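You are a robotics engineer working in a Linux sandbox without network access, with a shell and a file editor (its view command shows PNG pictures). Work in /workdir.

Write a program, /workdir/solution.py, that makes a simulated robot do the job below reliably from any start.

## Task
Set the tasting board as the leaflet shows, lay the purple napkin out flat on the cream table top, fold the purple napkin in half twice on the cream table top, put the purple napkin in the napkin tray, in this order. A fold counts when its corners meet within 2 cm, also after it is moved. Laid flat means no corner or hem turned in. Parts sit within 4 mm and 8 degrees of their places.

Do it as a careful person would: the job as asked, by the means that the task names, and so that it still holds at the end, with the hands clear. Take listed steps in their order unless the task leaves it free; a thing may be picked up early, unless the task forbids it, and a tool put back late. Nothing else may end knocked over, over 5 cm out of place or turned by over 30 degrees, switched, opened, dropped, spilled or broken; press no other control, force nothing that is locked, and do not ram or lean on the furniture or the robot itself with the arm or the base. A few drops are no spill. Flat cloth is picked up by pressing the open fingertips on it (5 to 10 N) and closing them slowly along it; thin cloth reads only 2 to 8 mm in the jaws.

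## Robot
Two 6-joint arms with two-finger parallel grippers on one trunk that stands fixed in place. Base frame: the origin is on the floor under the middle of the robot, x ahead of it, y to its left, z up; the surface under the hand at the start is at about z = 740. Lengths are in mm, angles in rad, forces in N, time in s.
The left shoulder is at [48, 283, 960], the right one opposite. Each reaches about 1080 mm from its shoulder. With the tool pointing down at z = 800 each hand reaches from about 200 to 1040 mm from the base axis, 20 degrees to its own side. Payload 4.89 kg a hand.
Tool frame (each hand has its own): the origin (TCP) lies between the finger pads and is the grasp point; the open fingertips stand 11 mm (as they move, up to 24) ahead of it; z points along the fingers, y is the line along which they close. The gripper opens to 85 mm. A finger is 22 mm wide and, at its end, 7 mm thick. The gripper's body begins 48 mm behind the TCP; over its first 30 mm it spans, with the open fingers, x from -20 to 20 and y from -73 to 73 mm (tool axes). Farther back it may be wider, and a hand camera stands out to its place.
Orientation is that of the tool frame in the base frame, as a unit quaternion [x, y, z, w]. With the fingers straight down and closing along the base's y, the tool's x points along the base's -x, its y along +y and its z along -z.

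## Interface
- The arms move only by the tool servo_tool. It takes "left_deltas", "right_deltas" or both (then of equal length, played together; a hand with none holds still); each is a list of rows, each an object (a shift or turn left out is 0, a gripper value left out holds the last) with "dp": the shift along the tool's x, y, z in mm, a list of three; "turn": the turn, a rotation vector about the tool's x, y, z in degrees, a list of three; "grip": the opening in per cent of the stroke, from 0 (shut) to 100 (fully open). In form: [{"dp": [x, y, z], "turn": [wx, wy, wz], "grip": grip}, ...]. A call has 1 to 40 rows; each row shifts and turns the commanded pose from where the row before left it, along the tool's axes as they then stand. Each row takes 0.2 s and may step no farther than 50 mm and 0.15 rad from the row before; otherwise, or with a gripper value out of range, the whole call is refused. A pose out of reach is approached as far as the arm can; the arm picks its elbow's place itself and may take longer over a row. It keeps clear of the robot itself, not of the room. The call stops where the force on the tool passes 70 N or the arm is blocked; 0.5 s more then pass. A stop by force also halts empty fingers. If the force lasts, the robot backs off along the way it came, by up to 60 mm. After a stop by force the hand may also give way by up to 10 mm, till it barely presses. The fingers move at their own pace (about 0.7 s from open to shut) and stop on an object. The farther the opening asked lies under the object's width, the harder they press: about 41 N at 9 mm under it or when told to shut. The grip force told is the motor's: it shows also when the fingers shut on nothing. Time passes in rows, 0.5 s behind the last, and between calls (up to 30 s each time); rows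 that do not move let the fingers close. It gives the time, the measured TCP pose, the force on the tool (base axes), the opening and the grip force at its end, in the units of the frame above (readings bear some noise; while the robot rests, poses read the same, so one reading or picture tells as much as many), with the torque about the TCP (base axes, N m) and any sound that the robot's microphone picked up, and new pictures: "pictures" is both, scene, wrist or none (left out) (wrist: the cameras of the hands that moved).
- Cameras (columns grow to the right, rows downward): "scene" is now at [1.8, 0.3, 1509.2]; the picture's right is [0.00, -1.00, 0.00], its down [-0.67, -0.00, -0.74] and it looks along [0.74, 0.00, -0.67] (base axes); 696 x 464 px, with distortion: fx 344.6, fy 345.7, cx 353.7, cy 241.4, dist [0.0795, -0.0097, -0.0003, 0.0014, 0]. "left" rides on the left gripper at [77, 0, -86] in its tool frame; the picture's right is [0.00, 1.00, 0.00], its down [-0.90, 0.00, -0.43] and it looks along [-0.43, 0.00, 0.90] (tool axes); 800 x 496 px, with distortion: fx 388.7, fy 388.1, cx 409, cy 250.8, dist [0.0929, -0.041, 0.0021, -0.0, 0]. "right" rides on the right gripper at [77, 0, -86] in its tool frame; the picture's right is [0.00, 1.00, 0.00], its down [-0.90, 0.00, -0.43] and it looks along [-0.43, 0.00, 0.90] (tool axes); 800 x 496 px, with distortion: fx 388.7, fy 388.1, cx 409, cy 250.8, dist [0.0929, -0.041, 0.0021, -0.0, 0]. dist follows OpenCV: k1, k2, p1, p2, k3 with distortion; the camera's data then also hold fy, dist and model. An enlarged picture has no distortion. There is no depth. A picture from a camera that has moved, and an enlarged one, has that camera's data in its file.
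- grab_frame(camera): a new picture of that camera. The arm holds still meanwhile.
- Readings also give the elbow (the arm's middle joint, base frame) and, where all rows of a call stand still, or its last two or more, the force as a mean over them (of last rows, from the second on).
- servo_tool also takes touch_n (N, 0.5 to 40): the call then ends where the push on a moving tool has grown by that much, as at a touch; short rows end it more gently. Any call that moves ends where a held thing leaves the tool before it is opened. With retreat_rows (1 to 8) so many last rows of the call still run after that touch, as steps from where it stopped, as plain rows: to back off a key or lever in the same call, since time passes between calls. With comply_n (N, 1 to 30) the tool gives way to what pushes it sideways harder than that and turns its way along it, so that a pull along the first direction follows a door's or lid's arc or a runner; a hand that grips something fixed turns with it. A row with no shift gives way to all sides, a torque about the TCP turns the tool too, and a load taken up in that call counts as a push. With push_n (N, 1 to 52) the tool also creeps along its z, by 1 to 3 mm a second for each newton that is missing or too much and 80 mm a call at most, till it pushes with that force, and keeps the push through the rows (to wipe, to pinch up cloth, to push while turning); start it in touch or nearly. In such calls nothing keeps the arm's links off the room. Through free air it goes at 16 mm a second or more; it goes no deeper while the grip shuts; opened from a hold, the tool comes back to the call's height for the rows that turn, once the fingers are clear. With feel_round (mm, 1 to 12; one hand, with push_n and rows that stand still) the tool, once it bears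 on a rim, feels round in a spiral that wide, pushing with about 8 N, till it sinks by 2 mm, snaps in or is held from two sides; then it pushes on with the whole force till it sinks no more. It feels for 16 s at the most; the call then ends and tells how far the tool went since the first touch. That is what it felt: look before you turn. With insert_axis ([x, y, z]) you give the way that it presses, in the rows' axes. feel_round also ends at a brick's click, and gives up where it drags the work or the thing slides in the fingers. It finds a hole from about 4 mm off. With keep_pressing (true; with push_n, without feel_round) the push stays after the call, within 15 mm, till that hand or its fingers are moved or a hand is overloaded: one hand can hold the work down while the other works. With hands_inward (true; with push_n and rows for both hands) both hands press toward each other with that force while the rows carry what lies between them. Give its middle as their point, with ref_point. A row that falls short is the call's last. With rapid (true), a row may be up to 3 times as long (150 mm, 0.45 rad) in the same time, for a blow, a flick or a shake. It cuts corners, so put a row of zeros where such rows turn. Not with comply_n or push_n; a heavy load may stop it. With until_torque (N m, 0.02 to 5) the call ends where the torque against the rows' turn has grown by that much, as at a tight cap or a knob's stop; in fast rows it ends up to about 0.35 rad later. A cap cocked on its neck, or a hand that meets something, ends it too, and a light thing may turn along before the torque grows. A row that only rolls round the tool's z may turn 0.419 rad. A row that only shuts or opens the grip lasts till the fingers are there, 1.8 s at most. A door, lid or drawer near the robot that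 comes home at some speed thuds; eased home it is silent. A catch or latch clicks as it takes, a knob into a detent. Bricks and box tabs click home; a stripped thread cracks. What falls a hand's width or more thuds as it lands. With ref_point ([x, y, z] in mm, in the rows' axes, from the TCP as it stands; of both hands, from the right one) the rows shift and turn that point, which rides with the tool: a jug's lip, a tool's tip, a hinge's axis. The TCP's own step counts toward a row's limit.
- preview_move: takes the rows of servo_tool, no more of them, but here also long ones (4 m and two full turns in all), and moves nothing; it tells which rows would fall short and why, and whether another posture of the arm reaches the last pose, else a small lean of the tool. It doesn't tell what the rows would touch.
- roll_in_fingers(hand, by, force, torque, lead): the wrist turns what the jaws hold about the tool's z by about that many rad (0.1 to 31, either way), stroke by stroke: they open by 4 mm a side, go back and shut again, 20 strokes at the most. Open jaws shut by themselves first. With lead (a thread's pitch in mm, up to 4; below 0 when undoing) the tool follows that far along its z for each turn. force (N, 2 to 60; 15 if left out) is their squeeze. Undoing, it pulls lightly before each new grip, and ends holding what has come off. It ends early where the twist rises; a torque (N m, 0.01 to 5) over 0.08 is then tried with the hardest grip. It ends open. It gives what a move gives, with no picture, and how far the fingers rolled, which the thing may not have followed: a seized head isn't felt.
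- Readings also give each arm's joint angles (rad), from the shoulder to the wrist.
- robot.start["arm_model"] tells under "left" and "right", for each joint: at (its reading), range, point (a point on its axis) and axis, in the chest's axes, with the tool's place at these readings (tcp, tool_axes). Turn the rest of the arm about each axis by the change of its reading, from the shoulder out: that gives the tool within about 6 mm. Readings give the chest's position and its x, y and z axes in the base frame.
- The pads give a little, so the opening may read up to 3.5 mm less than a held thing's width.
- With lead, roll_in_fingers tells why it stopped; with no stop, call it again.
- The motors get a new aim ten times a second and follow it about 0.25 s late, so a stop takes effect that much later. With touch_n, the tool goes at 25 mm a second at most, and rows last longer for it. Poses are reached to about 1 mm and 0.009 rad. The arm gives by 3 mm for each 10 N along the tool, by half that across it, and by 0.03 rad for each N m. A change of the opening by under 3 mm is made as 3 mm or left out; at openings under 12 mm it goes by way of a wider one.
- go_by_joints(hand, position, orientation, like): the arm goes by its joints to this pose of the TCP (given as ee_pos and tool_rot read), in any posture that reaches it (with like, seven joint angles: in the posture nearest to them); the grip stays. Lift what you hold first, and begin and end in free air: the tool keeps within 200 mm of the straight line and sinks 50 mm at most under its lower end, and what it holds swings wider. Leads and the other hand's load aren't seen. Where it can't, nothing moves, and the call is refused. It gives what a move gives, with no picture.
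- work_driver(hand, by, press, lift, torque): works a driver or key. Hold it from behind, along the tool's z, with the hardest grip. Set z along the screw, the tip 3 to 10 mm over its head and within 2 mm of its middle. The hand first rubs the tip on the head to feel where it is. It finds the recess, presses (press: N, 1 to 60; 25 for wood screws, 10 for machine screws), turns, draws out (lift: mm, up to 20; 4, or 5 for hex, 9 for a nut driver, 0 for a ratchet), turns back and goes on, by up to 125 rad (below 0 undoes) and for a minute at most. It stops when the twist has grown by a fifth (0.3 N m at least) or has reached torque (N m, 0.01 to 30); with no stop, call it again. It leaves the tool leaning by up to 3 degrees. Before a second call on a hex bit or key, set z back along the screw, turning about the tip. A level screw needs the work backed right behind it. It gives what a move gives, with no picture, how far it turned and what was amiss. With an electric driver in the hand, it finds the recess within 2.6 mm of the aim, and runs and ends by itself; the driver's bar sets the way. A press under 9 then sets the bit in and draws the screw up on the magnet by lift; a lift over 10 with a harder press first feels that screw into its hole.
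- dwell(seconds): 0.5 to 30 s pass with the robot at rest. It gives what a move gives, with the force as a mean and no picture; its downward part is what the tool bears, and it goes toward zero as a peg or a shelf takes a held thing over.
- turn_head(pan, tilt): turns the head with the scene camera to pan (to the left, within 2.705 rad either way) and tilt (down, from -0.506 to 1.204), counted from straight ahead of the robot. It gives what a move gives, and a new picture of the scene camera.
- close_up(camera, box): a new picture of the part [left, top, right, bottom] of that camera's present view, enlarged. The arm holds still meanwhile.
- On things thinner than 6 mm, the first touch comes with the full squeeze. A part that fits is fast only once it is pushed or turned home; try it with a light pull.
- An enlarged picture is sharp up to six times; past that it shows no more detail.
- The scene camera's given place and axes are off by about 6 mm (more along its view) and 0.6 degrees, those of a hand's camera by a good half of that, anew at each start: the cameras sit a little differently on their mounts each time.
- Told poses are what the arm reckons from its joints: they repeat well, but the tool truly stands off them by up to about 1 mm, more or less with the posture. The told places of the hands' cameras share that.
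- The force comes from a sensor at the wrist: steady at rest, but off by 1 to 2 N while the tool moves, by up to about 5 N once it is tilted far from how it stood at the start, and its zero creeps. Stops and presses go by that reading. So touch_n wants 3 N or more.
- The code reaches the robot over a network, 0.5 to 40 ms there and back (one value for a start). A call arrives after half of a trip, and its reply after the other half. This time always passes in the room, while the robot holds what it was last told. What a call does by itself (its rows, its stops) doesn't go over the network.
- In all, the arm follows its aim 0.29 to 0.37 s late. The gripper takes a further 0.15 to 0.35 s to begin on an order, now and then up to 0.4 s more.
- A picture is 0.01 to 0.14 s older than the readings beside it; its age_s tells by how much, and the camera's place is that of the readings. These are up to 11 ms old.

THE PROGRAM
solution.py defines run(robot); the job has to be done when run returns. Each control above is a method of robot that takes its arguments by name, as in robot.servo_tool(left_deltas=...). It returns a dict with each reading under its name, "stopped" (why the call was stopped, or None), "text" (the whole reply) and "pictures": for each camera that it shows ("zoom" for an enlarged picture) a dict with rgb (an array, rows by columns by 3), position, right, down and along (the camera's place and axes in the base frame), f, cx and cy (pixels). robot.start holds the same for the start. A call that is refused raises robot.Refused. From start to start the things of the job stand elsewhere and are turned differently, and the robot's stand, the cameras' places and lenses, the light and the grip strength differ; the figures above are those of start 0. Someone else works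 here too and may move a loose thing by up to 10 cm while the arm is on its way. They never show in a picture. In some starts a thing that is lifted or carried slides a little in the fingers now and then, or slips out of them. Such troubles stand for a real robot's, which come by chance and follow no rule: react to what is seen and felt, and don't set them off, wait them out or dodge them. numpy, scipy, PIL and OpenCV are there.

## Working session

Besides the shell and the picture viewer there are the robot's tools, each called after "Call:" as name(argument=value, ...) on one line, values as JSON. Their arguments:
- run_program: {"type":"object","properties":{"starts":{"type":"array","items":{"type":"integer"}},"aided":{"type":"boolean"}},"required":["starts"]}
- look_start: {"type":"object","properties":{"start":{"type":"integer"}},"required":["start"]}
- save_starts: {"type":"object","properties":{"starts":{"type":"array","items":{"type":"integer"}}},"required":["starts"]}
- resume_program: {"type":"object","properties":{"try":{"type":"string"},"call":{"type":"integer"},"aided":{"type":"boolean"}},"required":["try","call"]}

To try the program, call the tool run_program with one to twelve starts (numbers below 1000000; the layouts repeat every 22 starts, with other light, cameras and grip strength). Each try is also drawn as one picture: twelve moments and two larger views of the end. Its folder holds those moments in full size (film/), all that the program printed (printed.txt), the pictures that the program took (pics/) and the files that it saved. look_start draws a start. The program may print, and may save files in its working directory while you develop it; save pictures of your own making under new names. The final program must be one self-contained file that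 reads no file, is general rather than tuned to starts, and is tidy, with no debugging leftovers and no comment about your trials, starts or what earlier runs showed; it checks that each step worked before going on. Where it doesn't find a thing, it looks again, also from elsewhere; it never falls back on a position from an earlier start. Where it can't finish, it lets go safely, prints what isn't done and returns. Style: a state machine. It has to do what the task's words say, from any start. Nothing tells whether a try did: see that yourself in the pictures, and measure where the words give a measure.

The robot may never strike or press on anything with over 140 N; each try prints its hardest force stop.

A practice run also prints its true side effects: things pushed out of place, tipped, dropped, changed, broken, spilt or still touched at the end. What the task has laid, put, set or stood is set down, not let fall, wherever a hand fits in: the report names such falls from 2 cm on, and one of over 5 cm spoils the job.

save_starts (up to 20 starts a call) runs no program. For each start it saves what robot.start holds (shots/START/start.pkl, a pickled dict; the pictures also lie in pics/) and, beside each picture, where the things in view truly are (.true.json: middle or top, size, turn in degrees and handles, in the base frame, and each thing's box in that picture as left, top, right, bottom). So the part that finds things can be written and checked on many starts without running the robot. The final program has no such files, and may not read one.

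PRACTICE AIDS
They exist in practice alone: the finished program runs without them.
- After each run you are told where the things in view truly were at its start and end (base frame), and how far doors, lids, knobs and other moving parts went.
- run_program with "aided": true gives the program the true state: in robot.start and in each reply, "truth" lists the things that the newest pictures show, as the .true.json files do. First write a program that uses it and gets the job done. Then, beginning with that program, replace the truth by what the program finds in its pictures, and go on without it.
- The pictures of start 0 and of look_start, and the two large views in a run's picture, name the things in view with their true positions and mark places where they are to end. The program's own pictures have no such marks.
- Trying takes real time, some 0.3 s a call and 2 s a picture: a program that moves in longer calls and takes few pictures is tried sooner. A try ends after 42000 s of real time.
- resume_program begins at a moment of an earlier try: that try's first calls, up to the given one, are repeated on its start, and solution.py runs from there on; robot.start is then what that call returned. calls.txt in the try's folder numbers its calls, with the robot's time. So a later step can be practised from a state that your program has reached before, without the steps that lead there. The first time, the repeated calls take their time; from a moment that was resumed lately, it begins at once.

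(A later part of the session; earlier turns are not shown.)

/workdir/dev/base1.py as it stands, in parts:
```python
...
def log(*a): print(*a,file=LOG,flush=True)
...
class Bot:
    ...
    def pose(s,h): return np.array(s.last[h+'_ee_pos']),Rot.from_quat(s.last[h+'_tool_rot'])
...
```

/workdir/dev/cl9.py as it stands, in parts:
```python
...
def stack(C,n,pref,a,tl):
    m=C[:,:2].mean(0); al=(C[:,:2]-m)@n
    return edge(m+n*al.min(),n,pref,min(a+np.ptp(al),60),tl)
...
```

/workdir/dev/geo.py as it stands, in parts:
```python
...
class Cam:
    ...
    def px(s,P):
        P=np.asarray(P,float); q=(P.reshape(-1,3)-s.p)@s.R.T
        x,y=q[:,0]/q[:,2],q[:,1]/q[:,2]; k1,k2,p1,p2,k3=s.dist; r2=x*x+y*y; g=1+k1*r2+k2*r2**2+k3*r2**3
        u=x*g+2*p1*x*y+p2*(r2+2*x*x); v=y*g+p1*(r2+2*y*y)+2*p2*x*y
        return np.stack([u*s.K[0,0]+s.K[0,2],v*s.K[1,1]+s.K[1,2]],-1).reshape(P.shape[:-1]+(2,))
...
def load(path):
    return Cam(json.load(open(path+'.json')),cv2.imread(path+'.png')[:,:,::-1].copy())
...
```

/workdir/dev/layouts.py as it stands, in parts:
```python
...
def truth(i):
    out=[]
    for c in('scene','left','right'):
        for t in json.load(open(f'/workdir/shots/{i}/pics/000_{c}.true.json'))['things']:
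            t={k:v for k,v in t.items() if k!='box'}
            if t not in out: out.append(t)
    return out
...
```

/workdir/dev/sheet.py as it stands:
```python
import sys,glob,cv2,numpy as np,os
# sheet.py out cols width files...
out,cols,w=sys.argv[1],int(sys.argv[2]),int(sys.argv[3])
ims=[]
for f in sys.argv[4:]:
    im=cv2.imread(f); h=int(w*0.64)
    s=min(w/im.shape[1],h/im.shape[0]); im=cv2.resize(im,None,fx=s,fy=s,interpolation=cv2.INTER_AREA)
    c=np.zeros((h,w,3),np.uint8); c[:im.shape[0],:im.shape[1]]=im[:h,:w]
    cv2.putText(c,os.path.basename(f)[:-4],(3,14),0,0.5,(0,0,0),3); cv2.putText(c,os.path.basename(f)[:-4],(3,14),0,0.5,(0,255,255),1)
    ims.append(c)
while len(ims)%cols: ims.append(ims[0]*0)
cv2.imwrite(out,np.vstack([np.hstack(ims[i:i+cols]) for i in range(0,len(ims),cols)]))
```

View /workdir/runs/016_start127/film.png

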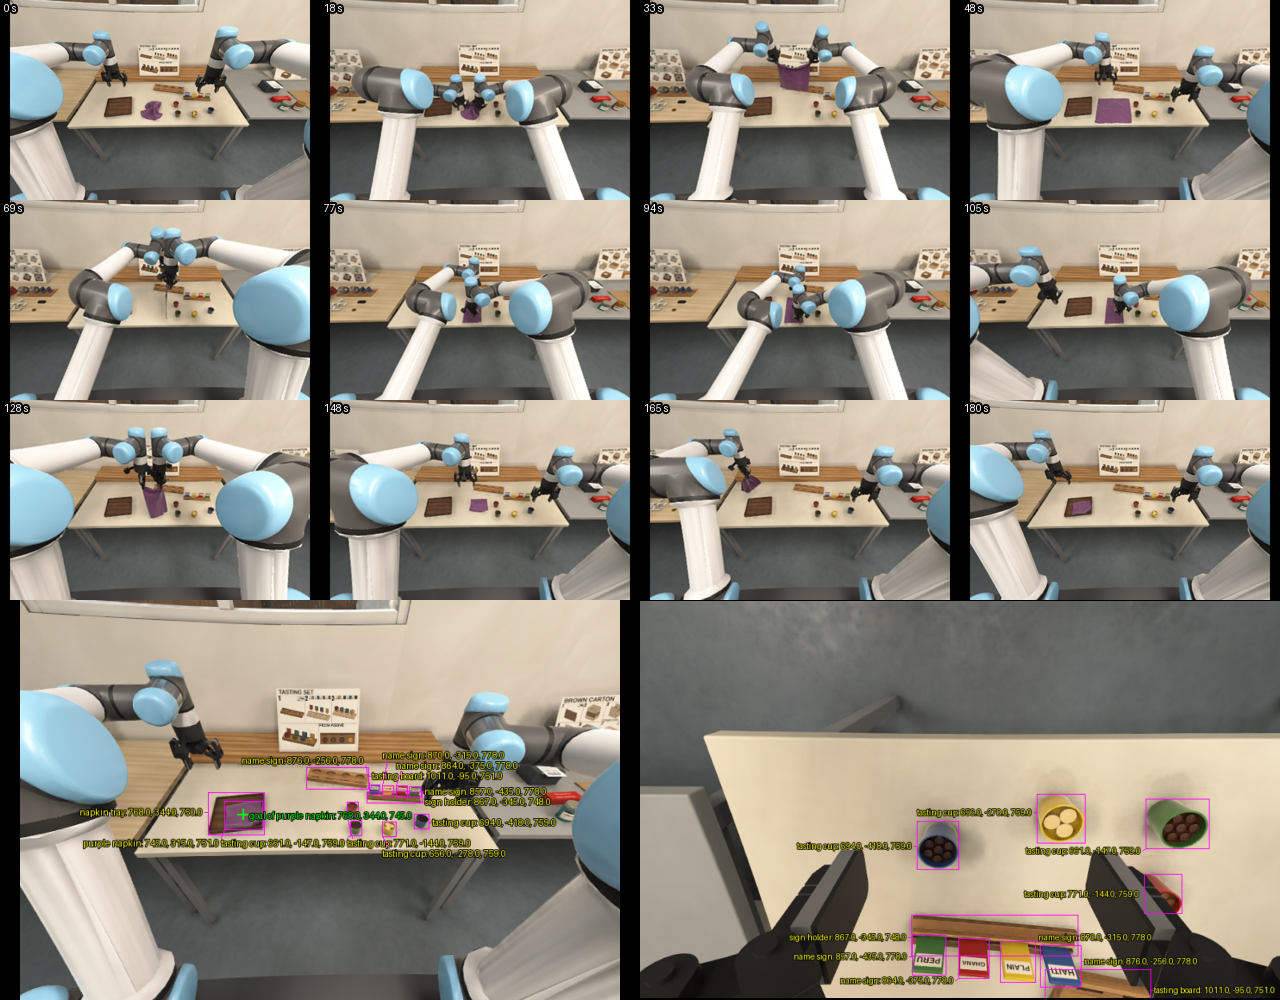

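```bash
cd /workdir; python3 dev/layouts.py; cd dev; python3 -c "
from layouts import *
for i in range(20):
    T=truth(i); g=lambda n,k='centre':[t for t in T if t['name']==n and k in t]
    b=g('tasting board')[0]; h=g('sign holder')[0]; t=g('napkin tray')[0]; tb=g('cream table top','top')[0]
    f=lambda t:'%4d %4d %4d'%(t['centre'][0],t['centre'][1],t['yaw'])
    print('%2d yc%4d B'%(i,tb['top'][1]),f(b),' H',f(h),' T',f(t),' C',*['%d,%d'%tuple(c['centre'][:2]) for c in g('tasting cup')])
"
```

```text
 0 yc   0 B  964   82  -86  H  780 -307  -91  T  733  373 -105  C 692,-174 911,-376 782,-113 672,-400Traceback (most recent call last):
  File "<string>", line 5, in <module>
    b=g('tasting board')[0]; h=g('sign holder')[0]; t=g('napkin tray')[0]; tb=g('cream table top','top')[0]
                                                      ~~~~~~~~~~~~~~~~^^^
IndexError: list index out of range
```

View /workdir/pics/a.png

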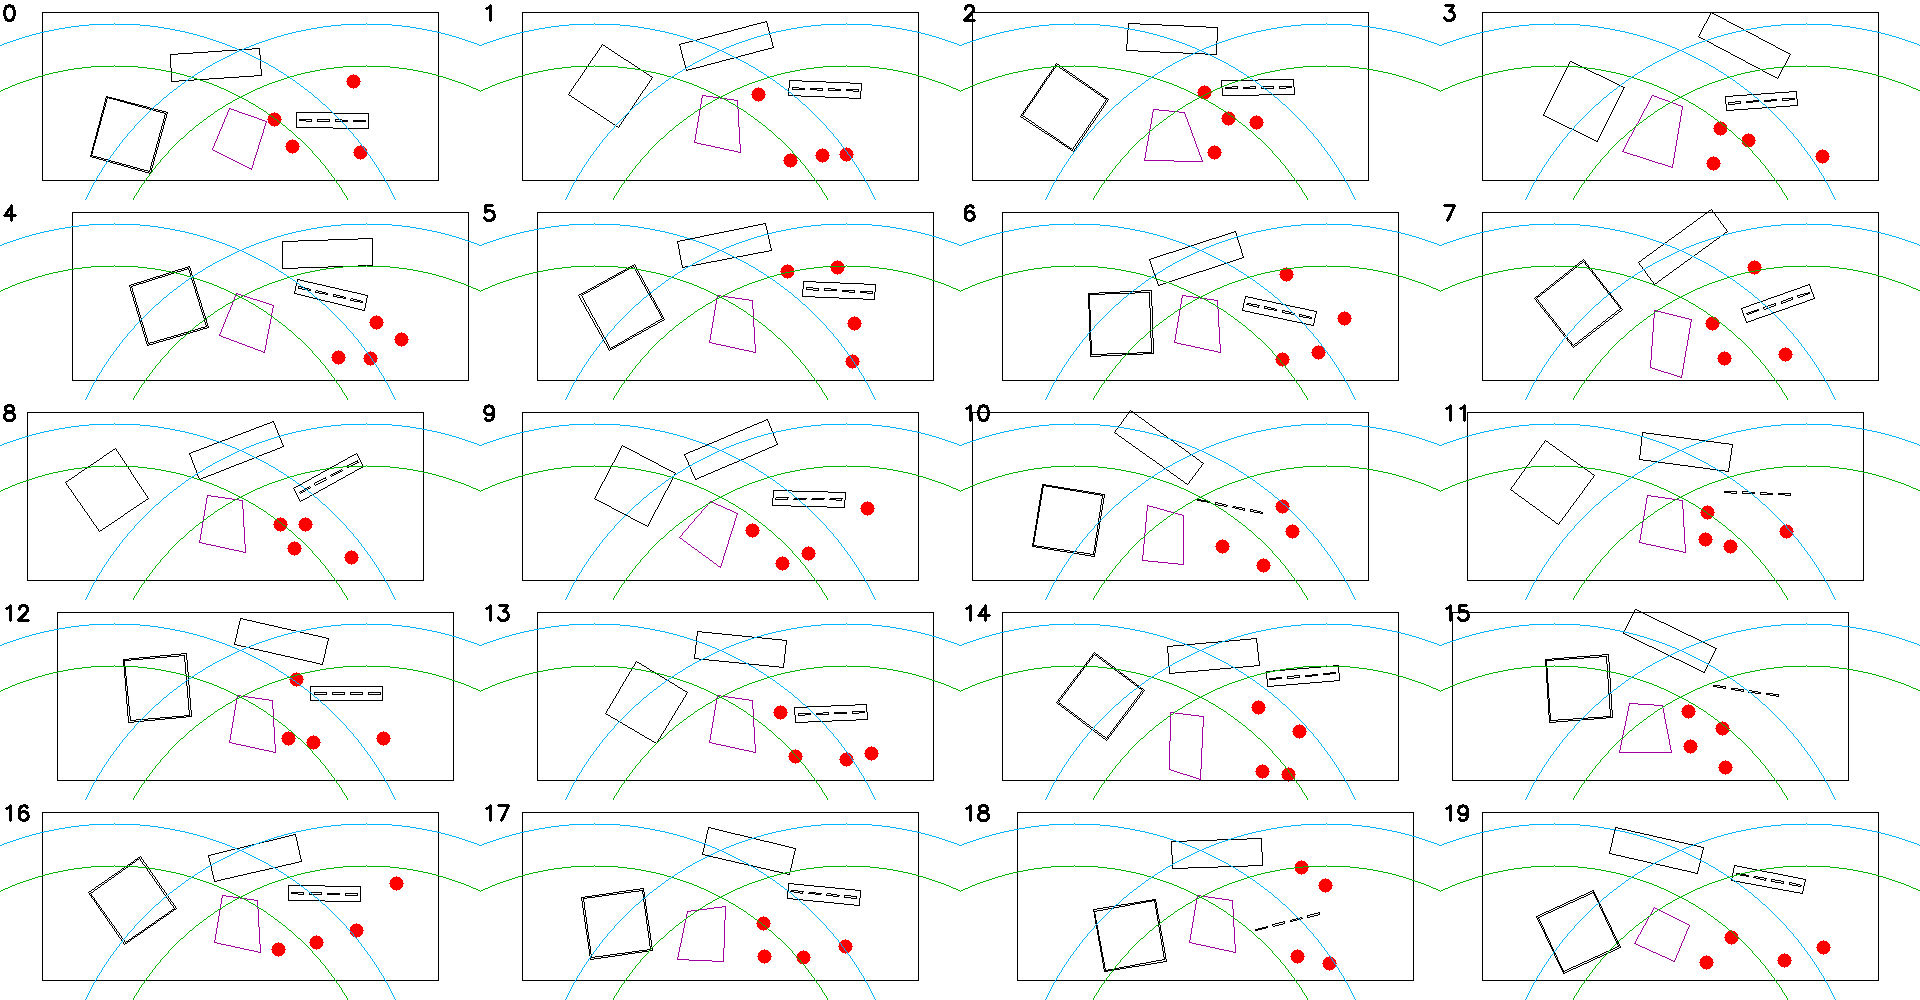

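```bash
cd /workdir; python3 dev/sheet.py pics/a.png 3 620 shots/{1,2,3,4,5,6,7,8,9}/pics/000_right.png; cat shots/1/pics/000_right.json; ls runs/005_start1/pics | tr '\n' ' '
```

```text
{"position": [518.6, -269.9, 1129.8], "right": [-0.0006, 1.0, 0.0017], "down": [0.9025, -0.0002, 0.4307], "along": [0.4307, 0.0018, -0.9025], "f": 388.7, "cx": 409.0, "cy": 250.8, "fy": 388.1, "dist": [0.0929, -0.041, 0.0021, -0.0, 0], "model": "radial", "age_s": 0.03}000_left.json 000_left.png 000_right.json 000_right.png 000_scene.json 000_scene.png 005_left.json 005_left.png 005_scene.json 005_scene.png 006_left.json 006_left.png 006_scene.json 006_scene.png 011_left.json 011_left.png 011_right.json 011_right.png 011_scene.json 011_scene.png 
```

View /workdir/pics/a.png

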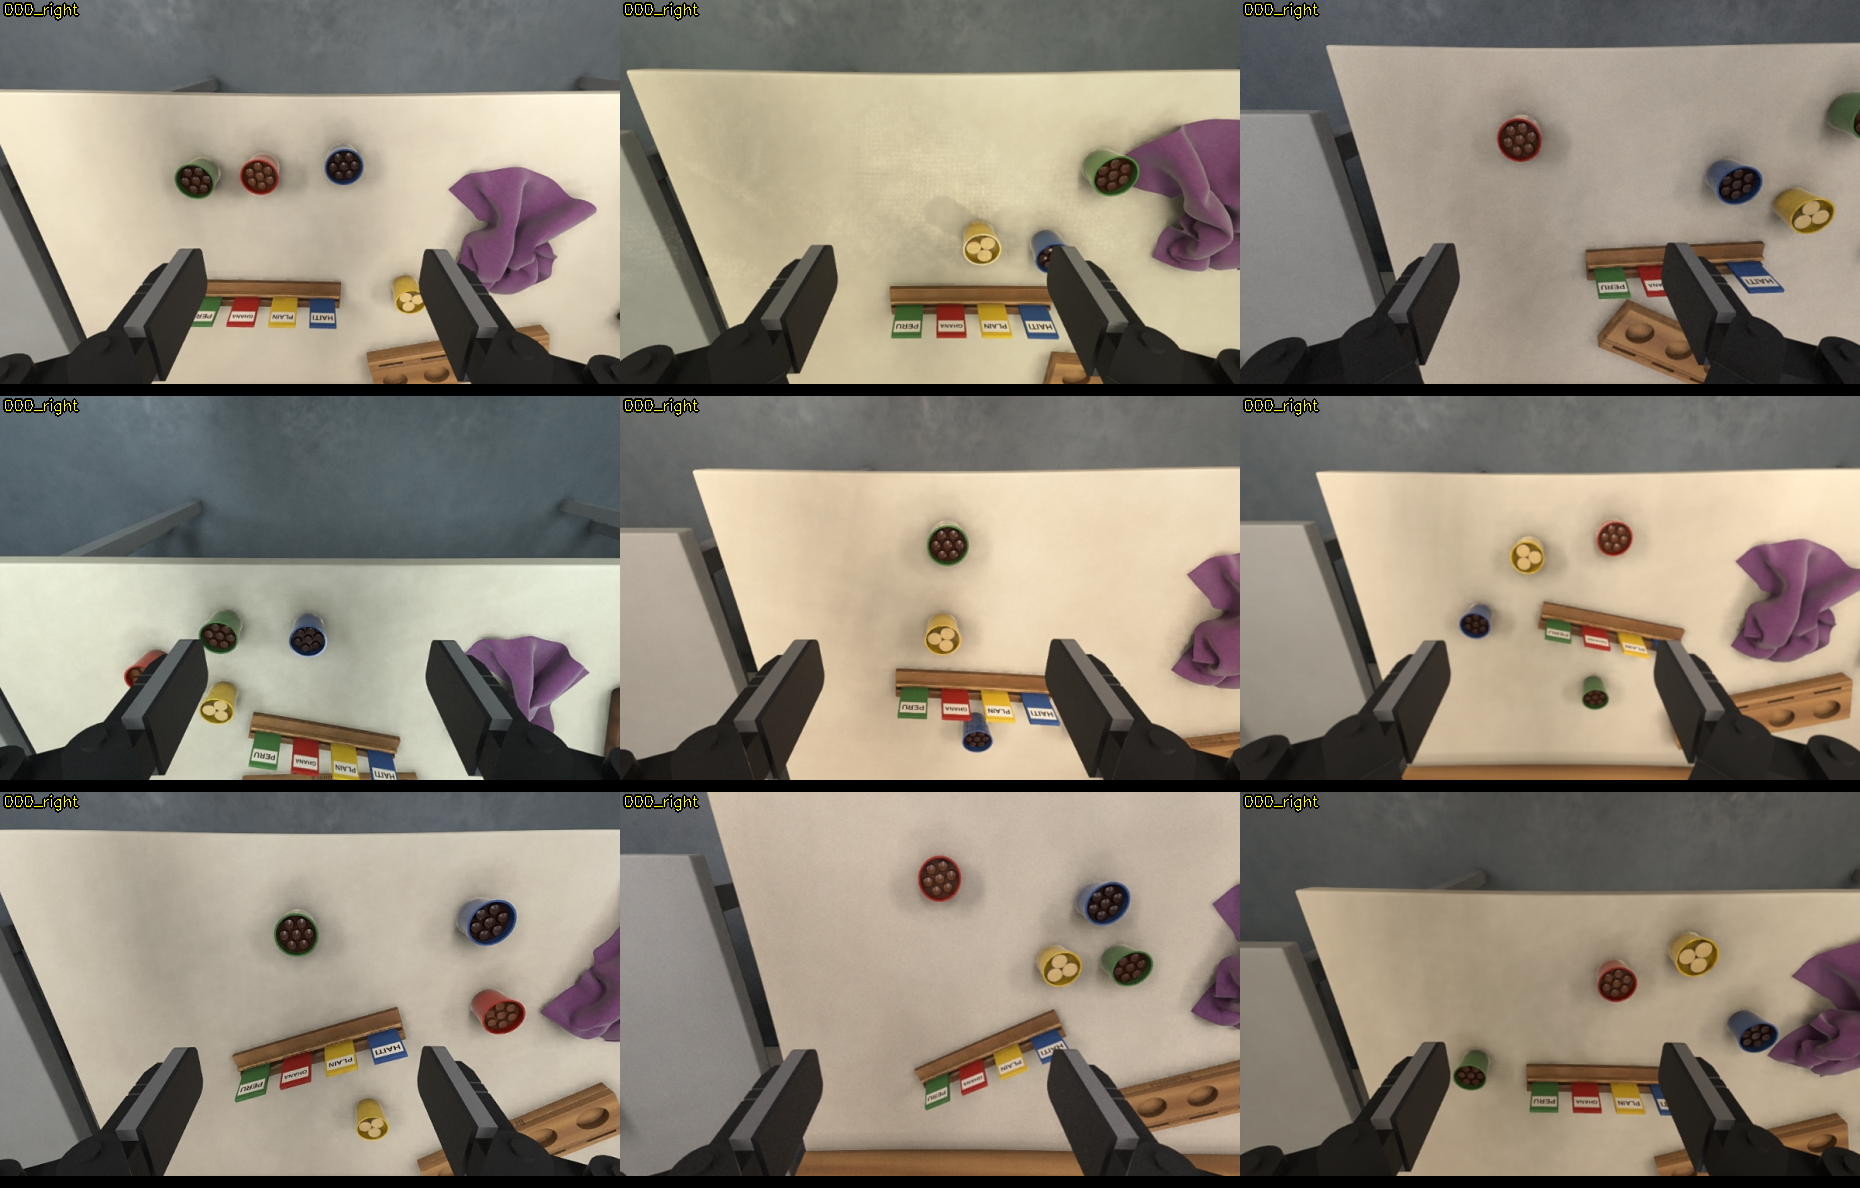

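```bash
cd /workdir; ls runs/00[2-6]*/pics/*zoom.png; python3 dev/sheet.py pics/a.png 2 900 $(ls runs/00[2-6]*/pics/*zoom.png | head -4); cat $(ls runs/00[2-6]*/pics/*zoom.json | head -1)
```

```text
runs/002_start0/pics/001_zoom.png
runs/002_start0/pics/010_zoom.png
runs/003_start0/pics/002_zoom.png
runs/003_start0/pics/004_zoom.png
{"position": [1.8, 0.2, 1509.2], "right": [0.0038, -1.0, 0.0], "down": [-0.6711, -0.0025, -0.7414], "along": [0.7414, 0.0028, -0.6711], "f": 1689.9, "cx": 286.0, "cy": 738.4, "age_s": 0.029}
```

View /workdir/pics/a.png

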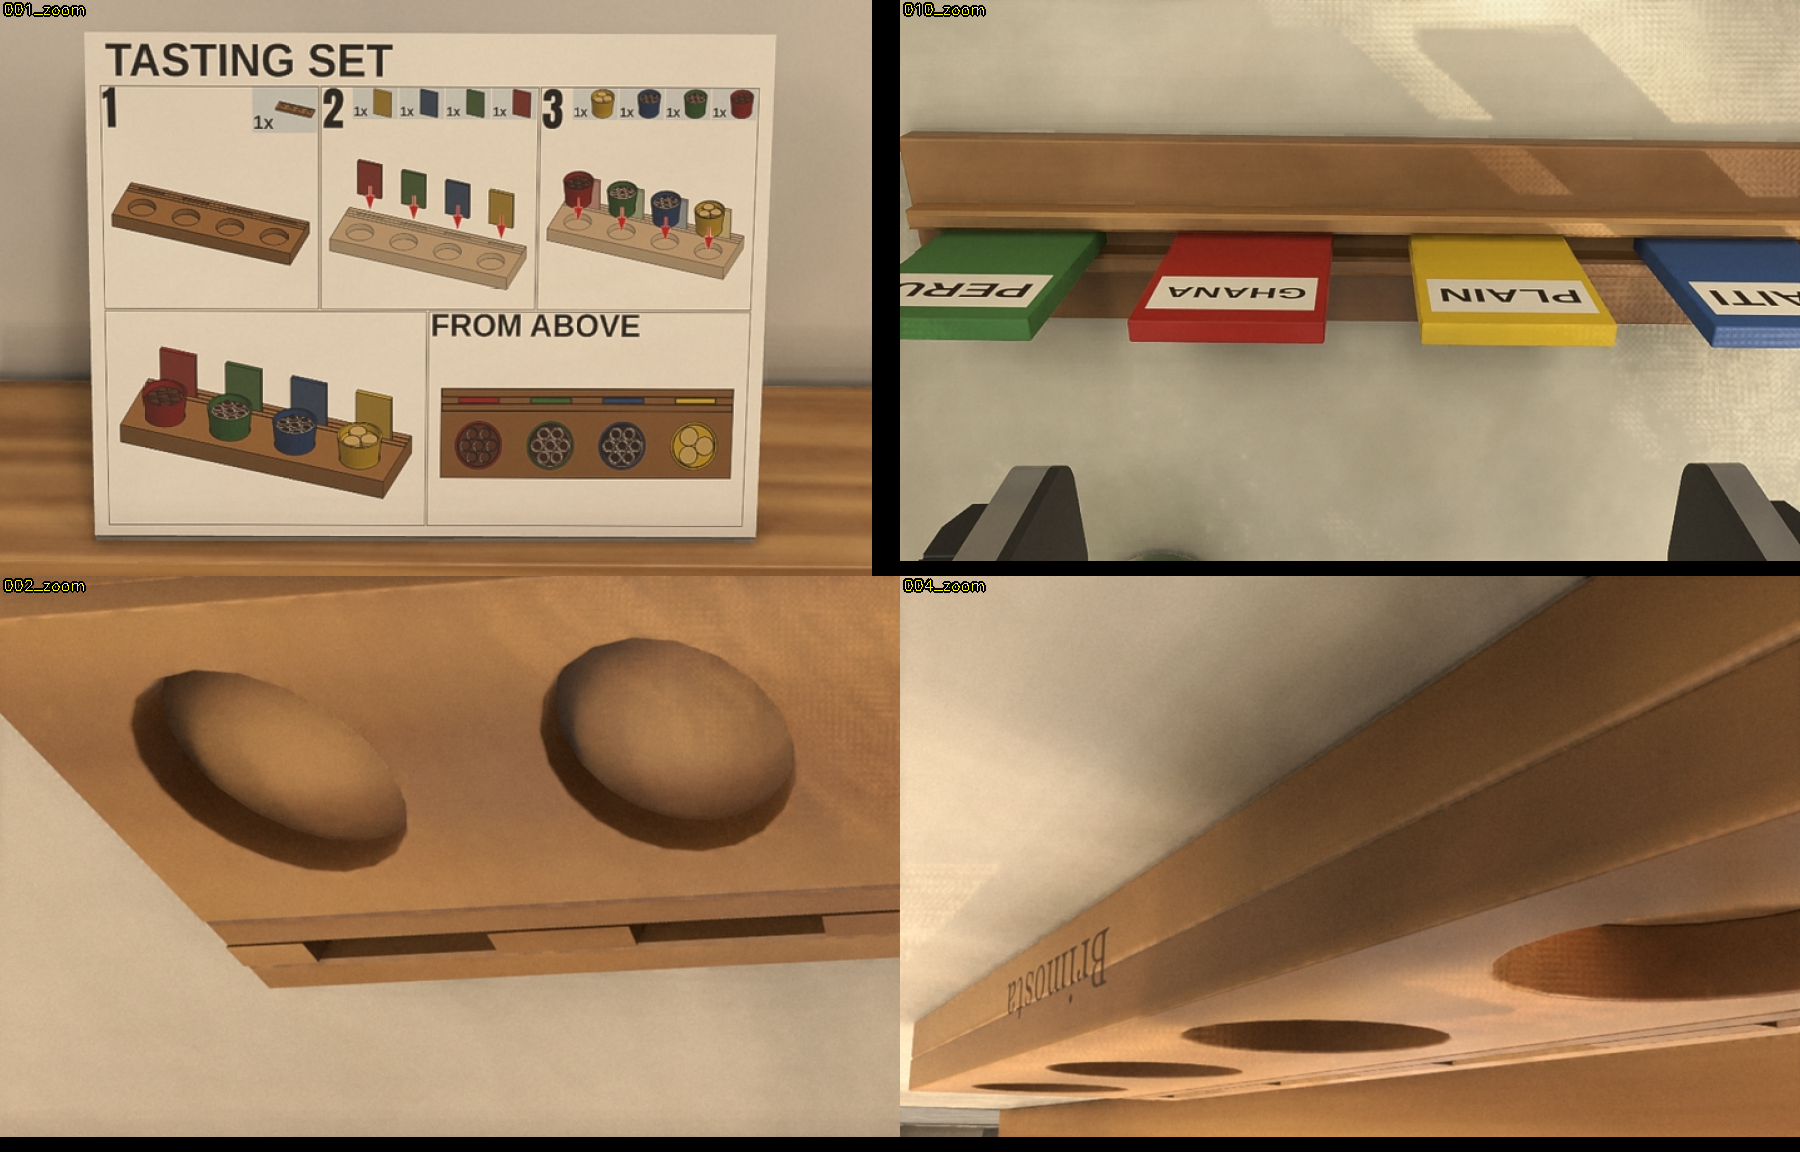

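```bash
cd /workdir/dev; cat > colstat.py <<'E'
from geo import *; from layouts import *
import collections
S=collections.defaultdict(list); W=[]
def samp(c,P):
    m=c.px(np.array(P,float)).reshape(-1,2); ok=(m[:,0]>2)&(m[:,0]<c.rgb.shape[1]-3)&(m[:,1]>2)&(m[:,1]<c.rgb.shape[0]-3)
    m=np.round(m[ok]).astype(int); return c.rgb[m[:,1],m[:,0]].astype(float)
for i in range(20):
  T=truth(i)
  for cam in('left','right','scene'):
    c=load(f'/workdir/shots/{i}/pics/000_{cam}')
    g=np.stack(np.meshgrid(np.arange(600,1120,10),np.arange(-540,540,10),[740]),-1).reshape(-1,3)
    s=samp(c,g); l=s.min(1); w=np.median(s[(l>np.percentile(l,50))&(l<=np.percentile(l,90))],0); W.append(w)
    im=c.rgb/w; a=np.log((im[...,0]+.02)/(im[...,1]+.02)); b=np.log((im[...,2]+.02)/(im[...,1]+.02))
    if cam!='scene':
        mx=im.max(2); m=np.zeros(mx.shape,bool); uv=c.px(g); h=cv2.convexHull(np.int32(uv)); mm=np.zeros(mx.shape,np.uint8); cv2.fillConvexPoly(mm,h,1)
        k=(mm>0)&(mx>.22); S[cam].append(np.c_[a[k],b[k],mx[k]][::3])
print(np.round(np.array(W)).astype(int).reshape(20,9))
A=np.vstack(S['left']+S['right'])
H,_,_=np.histogram2d(A[:,1],A[:,0],bins=200,range=[[-1.6,1.4],[-1.2,1.8]])
H=np.log1p(H); H=cv2.applyColorMap(np.uint8(np.clip(H/9,0,1)*255),cv2.COLORMAP_INFERNO); H=cv2.resize(H[::-1],(900,900),interpolation=cv2.INTER_NEAREST)
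for t in np.arange(-1.5,1.8,.5):
    x=int((t+1.2)*300); y=int((1.4-t)*300); cv2.line(H,(x,0),(x,900),(90,90,90),1); cv2.line(H,(0,y),(900,y),(90,90,90),1); cv2.putText(H,'%.1f'%t,(x,890),0,.5,(255,255,255)); cv2.putText(H,'%.1f'%t,(2,y),0,.5,(255,255,255))
cv2.imwrite('/workdir/pics/a.png',H)
E
python3 colstat.py
```

```text
[[227 202 167 216 200 167 211 188 156]
 [196 179 158 203 190 167 209 191 166]
 [210 188 150 205 192 157 215 199 166]
 [172 161 145 169 158 145 176 168 154]
 [185 171 148 194 196 179 202 199 172]
 [185 170 142 228 206 174 236 210 175]
 [193 175 147 211 190 161 219 195 165]
 [217 207 188 185 175 159 245 226 195]
 [208 195 180 191 175 157 197 189 172]
 [222 195 162 171 154 129 206 179 147]
 [217 201 169 222 199 165 195 185 156]
 [191 178 155 223 213 188 213 198 169]
 [210 198 176 203 190 169 205 191 172]
 [235 215 185 186 178 156 231 213 186]
 [195 176 150 196 171 142 181 172 153]
 [197 173 144 194 181 153 251 225 190]
 [207 192 168 169 158 136 194 180 153]
 [207 195 169 193 181 161 194 172 146]
 [254 235 199 236 207 174 231 211 179]
 [217 193 163 253 238 209 252 240 210]]
```

View /workdir/pics/a.png

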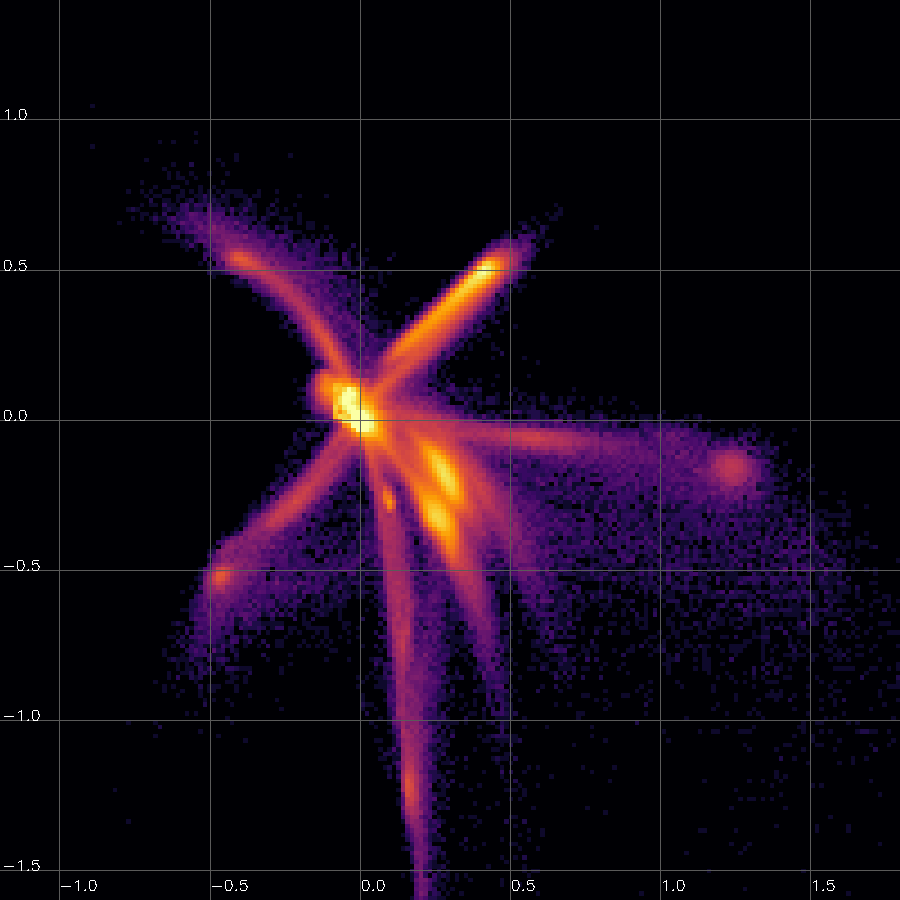

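```bash
mkdir -p /workdir/src; cd /workdir/src; cat > a_head.py <<'E'
"""Set the tasting board, then spread, fold and stow the purple napkin.

Lengths are in mm and angles in degrees. A flat pose is (x, y, yaw) in the base frame.
"""
from collections import Counter, namedtuple
from itertools import combinations, product

import cv2
import numpy as np
from scipy.spatial.transform import Rotation

HANDS = ("left", "right")
SIDE = {"left": 1, "right": -1}
COLOURS = ("green", "blue", "yellow", "red")
AHEAD, LEFT = np.array([1.0, 0.0]), np.array([0.0, 1.0])

TABLE = 740.0
TABLE_SIZE = (560.0, 1320.0)
BOARD_SIZE, BOARD_TOP, SEAT_DEPTH = (300.0, 90.0), TABLE + 22, 10.0
SEATS = (-112.5, -37.5, 37.5, 112.5)      # along the board, from the left with its slots at the back
WELL_LINE, SLOT_LINE = -12.0, 33.4        # across the board
HOLDER_SIZE, HOLDER_FLOOR = (240.0, 50.0), TABLE + 8
SIGN_SIZE, SIGN_HEIGHT = (40.0, 5.0), 60.0
CUP_RADIUS, CUP_HEIGHT = 24.0, 38.0
TRAY_SIZE, TRAY_FLOOR, TRAY_TOP = (210.0, 210.0), TABLE + 5, TABLE + 20
NAPKIN = 290.0


class Stuck(Exception):
    """A step cannot be done."""


# ------------------------------------------------------------------ plane geometry

def length(v):
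    return np.linalg.norm(v, axis=-1)


def unit(v):
    return np.asarray(v, float) / (length(v)[..., None] + 1e-9)


def heading(v):
    v = np.asarray(v, float)
    return np.degrees(np.arctan2(v[..., 1], v[..., 0]))


def along(angle):
    return np.stack([np.cos(np.radians(angle)), np.sin(np.radians(angle))], -1)


def wrap(angle, period=360):
    return (angle + period / 2) % period - period / 2


def nearest(angle, wish, period=180):
    """The equivalent of the angle that lies nearest to the wished one."""
    return wish + wrap(angle - wish, period)


def turned(points, angle):
    """Points (2-D or 3-D) turned about the vertical."""
    out = np.array(points, float)
    c, s = along(angle)
    out[..., :2] = out[..., :2] @ np.array([[c, s], [-s, c]])
    return out


def placed(points, pose):
    """Points of a thing's own frame in the base frame."""
    out = turned(points, pose[2])
    out[..., :2] += pose[:2]
    return out


def local(points, pose):
    return turned(np.asarray(points, float)[..., :2] - pose[:2], -pose[2])


def raised(points, z):
    points = np.asarray(points, float)[..., :2]
    return np.concatenate([points, np.broadcast_to(z, points.shape[:-1])[..., None]], -1)


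def rectangle(size, centre=(0, 0)):
    return np.array([[1, 1], [-1, 1], [-1, -1], [1, -1]]) * np.array(size) / 2 + centre


def circle(radius, centre=(0, 0)):
    return radius * along(np.arange(0, 360, 15)) + centre


def prism(outline, low, high):
    return np.vstack([raised(outline, low), raised(outline, high)])


def traced(outline, step):
    """Evenly spaced points along a closed outline."""
    ends = np.roll(outline, -1, 0)
    return np.vstack([np.linspace(a, b, int(length(b - a) / step) + 1, endpoint=False)
                      for a, b in zip(outline, ends)])


def gap(points, pose, size):
    """Distance of points from a rectangle; negative inside it."""
    over = np.abs(local(points, pose)) - np.array(size) / 2
    return length(np.maximum(over, 0)) + np.minimum(over.max(-1), 0)
E
cat > b_see.py <<'E'


# ------------------------------------------------------------------ seeing

HUES = {"purple": (28, 75, 0.2), "blue": (100, 150, 0.35), "green": (-158, -108, 0.24),
        "yellow": (-97, -72, 0.45), "wood": (-68, -41, 0.25), "brown": (-44, -14, 0.18),
        "red": (-22, 8, 0.55)}            # hue from, hue to, least saturation
CELL = 4.0
GRID = np.stack(np.meshgrid(np.arange(500, 1200, CELL), np.arange(-860, 860, CELL), indexing="ij"), -1)
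Fit = namedtuple("Fit", "pose support count")


class View:
    """A picture with its camera. Colours are taken relative to the cream table top."""

    def __init__(self, picture, shift=0.0):
        self.origin = np.array(picture["position"], float) + shift
        self.axes = np.array([picture["right"], picture["down"], picture["along"]], float)
        self.focal = np.array([picture["f"], picture.get("fy", picture["f"])], float)
        self.middle = np.array([picture["cx"], picture["cy"]], float)
        self.lens = np.array(picture.get("dist", np.zeros(5)), float)
        raw = np.asarray(picture["rgb"], np.float32)
        self.rgb = cv2.GaussianBlur(raw / self.cream(raw), (0, 0), 0.7)
        red, green, blue = cv2.split(np.log(self.rgb + 0.02))
        self.hue = np.degrees(np.arctan2(blue - green, red - green))
        self.saturation = np.hypot(blue - green, red - green)
        self.light, self.peak = self.rgb.min(2), self.rgb.max(2)
        grey = np.uint8((self.peak < 0.42) & (self.saturation < 0.24))
        self.hidden = cv2.dilate(cv2.morphologyEx(grey, cv2.MORPH_OPEN, np.ones((7, 7))), np.ones((9, 9)))

    @staticmethod
    def cream(raw):
        pixels = raw[::3, ::3].reshape(-1, 3) + 1
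        red, green, blue = pixels.T
        pale = pixels[(green > 90) & (abs(red / green - 1.1) < 0.14) & (abs(blue / green - 0.86) < 0.14)]
        if len(pale) < 200:
            return np.float32([210, 195, 165])
        low, high = np.percentile(pale[:, 1], [40, 80])
        return np.median(pale[(pale[:, 1] >= low) & (pale[:, 1] <= high)], 0)

    def pixels(self, points):
        seen = (np.asarray(points, float) - self.origin) @ self.axes.T
        x, y = (np.clip(seen[..., i] / np.maximum(seen[..., 2], 1), -1.7, 1.7) for i in (0, 1))
        k1, k2, p1, p2, k3 = self.lens
        r2 = np.minimum(x * x + y * y, 3)
        gain = 1 + k1 * r2 + k2 * r2 ** 2 + k3 * r2 ** 3
        return self.middle + self.focal * np.stack([x * gain + 2 * p1 * x * y + p2 * (r2 + 2 * x * x),
                                                    y * gain + 2 * p2 * x * y + p1 * (r2 + 2 * y * y)], -1)

    def rays(self, pixels):
        bent = (np.asarray(pixels, float).reshape(-1, 1, 2) - self.middle) / self.focal
        return unit(raised(cv2.undistortPoints(bent, np.eye(3), self.lens).reshape(-1, 2), 1.0) @ self.axes)

    def points(self, pixels, z):
        """Where the rays through these pixels reach the height z."""
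        rays = self.rays(pixels)
        return self.origin + rays * ((z - self.origin[2]) / rays[:, 2])[:, None]

    @staticmethod
    def read(image, pixels, outside=0.0):
        """Values of an image at a 2-D array of pixel places."""
        return cv2.remap(np.float32(image), np.float32(pixels), None, cv2.INTER_LINEAR, borderValue=outside)

    def visible(self, pixels):
        return self.read(self.hidden, pixels, 1.0) < 0.01

    def hide(self, points):
        """Leave the outline of these 3-D points out of all later searches."""
        hull = cv2.convexHull(np.int32(self.pixels(points)))
        cv2.fillConvexPoly(self.hidden, hull, 1)
        cv2.polylines(self.hidden, [hull], True, 1, 7)

    def mask(self, name):
        if name == "cream":
            return (self.saturation < 0.17) & (self.light > 0.55)
        low, high, least = HUES[name]
        found = (self.hue > low) & (self.hue < high) & (self.saturation > least)
        if name == "red":
            return found & ((self.peak > 0.5) | (self.saturation > 1))
        if name == "blue":
            return found & (self.light < 0.5)
        return found & (self.peak < 0.62) if name == "brown" else found


def evidence(views, name, points):
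    """For a 2-D array of 3-D points: 1 where the views show the colour, -1 where not, 0 unseen."""
    votes = seen = 0.0
    for view in views:
        pixels = view.pixels(points)
        visible = view.visible(pixels)
        votes = votes + visible * (2 * view.read(view.mask(name), pixels) - 1)
        seen = seen + visible
    return np.float32(votes / np.maximum(seen, 1))


def best_match(chart, size, yaws, margin=16):
    """Score and pose of the rectangle that the chart's evidence fills best and exceeds least."""
    half = int(length(np.array(size)) / 2 + margin) // int(CELL) + 1
    cells = CELL * np.moveaxis(np.mgrid[-half:half + 1, -half:half + 1], 0, -1)
    matches = []
    for yaw in yaws:
        away = gap(cells, np.array([0, 0, yaw]), size)
        inside, around = away < 0, (away > 4) & (away < 4 + margin)
        kernel = np.float32(inside / inside.sum() - 0.5 * around / around.sum())
        score = cv2.filter2D(chart, -1, kernel, borderType=cv2.BORDER_CONSTANT)
        matches.append((score.max(), np.r_[GRID.reshape(-1, 2)[score.argmax()], yaw]))
    return max(matches, key=lambda match: match[0])


def edge_offsets(view, points, tangents, span):
    """Search across an outline for the step from dark inside to light outside.

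    Gives the outline's normals in the picture, the offsets of the steps in pixels, the pixels
    per mm, which points are in view and which of them have a step.
    """
    pixels = view.pixels(points)
    normals = unit(view.pixels(points + tangents) - pixels)[:, ::-1] * [1, -1]
    scale = view.focal[0] / np.maximum((points - view.origin) @ view.axes[2], 1)
    far = int(min(span * scale.max(), 40)) + 4
    steps = np.arange(-far, far + 0.1, 0.5)
    lines = pixels[:, None] + steps[:, None] * normals[:, None]
    profile = view.read(view.light, lines)
    rise = (profile[:, 4:] - profile[:, :-4]) * view.visible(lines[:, 2:-2])
    steps = steps[2:-2]
    near = np.exp(-0.5 * (steps / (span * scale[:, None] + 1)) ** 2)
    rows, best = np.arange(len(points)), np.clip((rise * near).argmax(1), 1, len(steps) - 2)
    before, peak, after = (rise[rows, best + i] for i in (-1, 0, 1))
    offsets = steps[best] + np.clip(0.25 * (after - before) / np.maximum(2 * peak - before - after, 1e-6), -1, 1)
    visible = view.visible(pixels[None])[0]
    return normals, offsets, scale, visible, visible & (peak > 0.035)


def silhouette(view, shape, step):
    """Points and tangents along the edges that bound a convex 3-D shape in a view."""
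    seen = (shape - view.origin) @ view.axes.T
    hull = shape[cv2.convexHull(np.float32(1000 * seen[:, :2] / np.maximum(seen[:, 2:], 1)),
                                returnPoints=False).ravel()]
    points, tangents = [], []
    for a, b in zip(hull, np.roll(hull, -1, 0)):
        count = int(length(b - a) / step) + 1
        points.append(a + (b - a) * (np.arange(count)[:, None] + 0.5) / count)
        tangents.append(np.tile(unit(b - a), (count, 1)))
    return np.vstack(points), np.vstack(tangents)


def fit(views, shapes, pose, spans=(12, 8, 4, 2, 1.5), free=(1, 1, 0, 1), step=4.0):
    """Move a thing, made of convex shapes darker than their surround, onto its edges in the views.

    free tells which of x, y, z and yaw may change; a change of z comes back as a fourth value.
    """
    state, free = np.array([pose[0], pose[1], 0, pose[2]], float), np.array(free, bool)
    support = count = 0
    for span in spans:
        slopes, misses, count = [], [], 0
        for view in views:
            parts = [silhouette(view, placed(shape, state[[0, 1, 3]]) + [0, 0, state[2]], step) for shape in shapes]
            points, tangents = (np.vstack(part) for part in zip(*parts))
            normals, offsets, scale, visible, found = edge_offsets(view, points, tangents, span)
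            swing = np.radians(1) * raised(turned(points[:, :2] - state[:2], 90), 0)
            moves = [view.pixels(points + move) - view.pixels(points) for move in (*np.eye(3), swing)]
            slopes.append(((np.stack(moves, 1) * normals[:, None]).sum(-1) / scale[:, None])[found])
            misses.append((offsets / scale)[found])
            count += visible.sum()
        slopes, misses, change = np.vstack(slopes)[:, free], np.concatenate(misses), np.zeros(free.sum())
        for tolerance in np.geomspace(span, span / 4, 6):
            weighted = slopes.T / (1 + ((misses - slopes @ change) / tolerance) ** 2) ** 2
            change = np.linalg.solve(weighted @ slopes + 0.3 * np.eye(len(change)), weighted @ misses)
        state[free] += change
        support = (abs(misses - slopes @ change) < 1.2).sum() / max(count, 1)
    return Fit(state[[0, 1, 3, 2]] if free[2] else state[[0, 1, 3]], support, count)
E
cat > ../dev/t_fing.py <<'E'
import sys,pickle,json
exec(open('/workdir/src/a_head.py').read()+open('/workdir/src/b_see.py').read())
sys.path.insert(0,'/workdir/dev'); from layouts import truth
def start(i): return pickle.load(open(f'/workdir/shots/{i}/start.pkl','rb'))
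def draw(view,shapes,pose,k=1):
    im=np.uint8(np.clip(view.rgb[...,::-1]*200,0,255)).copy(); im=cv2.resize(im,None,fx=k,fy=k,interpolation=cv2.INTER_CUBIC)
    for s in shapes:
        p,t=silhouette(view,placed(s,pose[:3])+[0,0,pose[3] if len(pose)>3 else 0],3)
        for q in (view.pixels(p)+.5)*k-.5: cv2.circle(im,tuple(np.int32(np.round(q)).tolist()),1,(0,255,0),-1)
    return im
if __name__=='__main__':
  ims=[]
  for i in range(20):
    S=start(i)
    for h in HANDS:
        R=Rotation.from_quat(S[h+'_tool_rot']); v=View(S['pictures'][h]); v.origin=R.inv().apply(v.origin-S[h+'_ee_pos']); v.axes=R.inv().apply(v.axes); v.hidden[:]=0
        sh=[prism(rectangle((22,7),(0,s*46)),-26,11) for s in(1,-1)]
        f=fit([v],sh,(0,0,0),spans=(5,4,2,1,.6),free=(1,1,1,0),step=1.5)
        print(i,h,np.round(v.origin,1),np.round(v.focal),np.round(f.pose,1),round(f.support,2))
        if i<2: ims.append(draw(v,sh,f.pose,2)[550:,250:1400])
  cv2.imwrite('/workdir/pics/a.png',np.vstack(ims[:3]))
E
python3 ../dev/t_fing.py
```

```text
0 left [ 76.8  -0.3 -85.5] [389. 388.] [-1.3 -3.3  0.  -0.6] 0.43
0 right [ 76.4  -0.4 -87.7] [389. 388.] [-0.8  0.9  0.   5.1] 0.56
1 left [ 77.    0.3 -85.7] [389. 388.] [3.4 2.1 0.  0.1] 0.56
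1 right [ 76.8  -0.3 -87.1] [389. 388.] [-0.5 -1.5  0.  -1.9] 0.62
2 left [ 76.8  -0.1 -85.8] [389. 388.] [-2.8 -1.5  0.  -1. ] 0.5
2 right [ 77.   -0.6 -87.4] [389. 388.] [ 0.   1.3  0.  -0.3] 0.58
3 left [ 76.5  -0.2 -85.8] [389. 388.] [-4.1 -4.2  0.   2.1] 0.56
3 right [ 76.5  -0.1 -87.4] [389. 388.] [-2.2  1.5  0.   3.6] 0.51
4 left [ 76.6   0.2 -85.5] [389. 388.] [-2.8  2.7  0.   0.2] 0.51
4 right [ 76.5   0.3 -88. ] [389. 388.] [ 2.9  0.3  0.  -4.9] 0.6
5 left [ 77.    0.4 -85.7] [389. 388.] [ 0.7  1.6  0.  -1.2] 0.57
5 right [ 77.4  -0.5 -87.7] [389. 388.] [ 4.9 -1.3  0.  -5.5] 0.67
6 left [ 76.9   0.4 -85.9] [389. 388.] [ 0.1 -1.2  0.  -1.1] 0.47
6 right [ 77.2   0.3 -87.7] [389. 388.] [-1.3 -1.8  0.   2.3] 0.54
7 left [ 76.9  -0.3 -85.6] [389. 388.] [-2.3  1.7  0.   3.9] 0.38
7 right [ 76.7  -0.5 -87.7] [389. 388.] [-1.7 -3.2  0.   2.6] 0.44
8 left [ 76.7   0.2 -85.5] [389. 388.] [1.  3.1 0.  2.5] 0.41
8 right [ 76.8   0.7 -87.4] [389. 388.] [ 1.  -0.2  0.  -2.6] 0.47
9 left [ 76.8  -0.4 -85.9] [389. 388.] [ 2.3 -0.9  0.  -3.8] 0.56
9 right [ 76.8  -0.5 -87.4] [389. 388.] [-2.2 -1.7  0.  -0.5] 0.57
10 left [ 76.4  -0.2 -86. ] [389. 388.] [ 0.6 -2.6  0.  -2.7] 0.62
10 right [ 76.7   0.3 -87.4] [389. 388.] [ 3.2 -2.   0.  -2.5] 0.46
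11 left [ 76.7  -0.2 -85.8] [389. 388.] [-0.1 -3.6  0.   1.5] 0.42
11 right [ 76.6   0.1 -87.4] [389. 388.] [ 0.5 -0.4  0.  -1.6] 0.42
12 left [ 77.4   0.3 -85.4] [389. 388.] [ 2.1  0.1  0.  10.8] 0.41
12 right [ 77.1   0.4 -87.4] [389. 388.] [-0.2  2.5  0.   4.8] 0.48
13 left [ 76.8  -0.6 -85.8] [389. 388.] [ 2.9  0.7  0.  -1.1] 0.45
13 right [ 76.7  -0.2 -88. ] [389. 388.] [ 4.2  1.1  0.  -3.9] 0.64
14 left [ 76.7   0.2 -85.6] [389. 388.] [-5.7 -1.6  0.   1.6] 0.6
14 right [ 77.    0.4 -87.8] [389. 388.] [-1.3 -2.5  0.  -2.1] 0.59
15 left [ 77.3   0.2 -85.7] [389. 388.] [-1.9 -3.4  0.   1.5] 0.55
15 right [ 77.3  -0.2 -88.2] [389. 388.] [ 6. -1.  0. -4.] 0.62
16 left [ 77.4  -0.3 -85.5] [389. 388.] [-6.  -2.5  0.  -1.9] 0.51
16 right [ 76.9  -0.4 -87.9] [389. 388.] [ 1.5 -2.9  0.  -1. ] 0.45
17 left [ 76.8   0.3 -85.8] [389. 388.] [ 1.2 -3.5  0.   4.8] 0.53
17 right [ 75.9   0.2 -85.4] [389. 388.] [-1.9  0.3  0.   9. ] 0.49
18 left [ 76.9  -0.2 -85.7] [389. 388.] [ 0.3 -0.5  0.   5.5] 0.5
18 right [ 76.1   0.1 -88. ] [389. 388.] [-3.  -0.7  0.   2.2] 0.47
19 left [ 76.7  -0.5 -85.4] [389. 388.] [-2.9  2.4  0.   2.5] 0.54
19 right [ 76.3  -0.2 -88. ] [389. 388.] [-1.  -3.2  0.  -4.6] 0.62
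```

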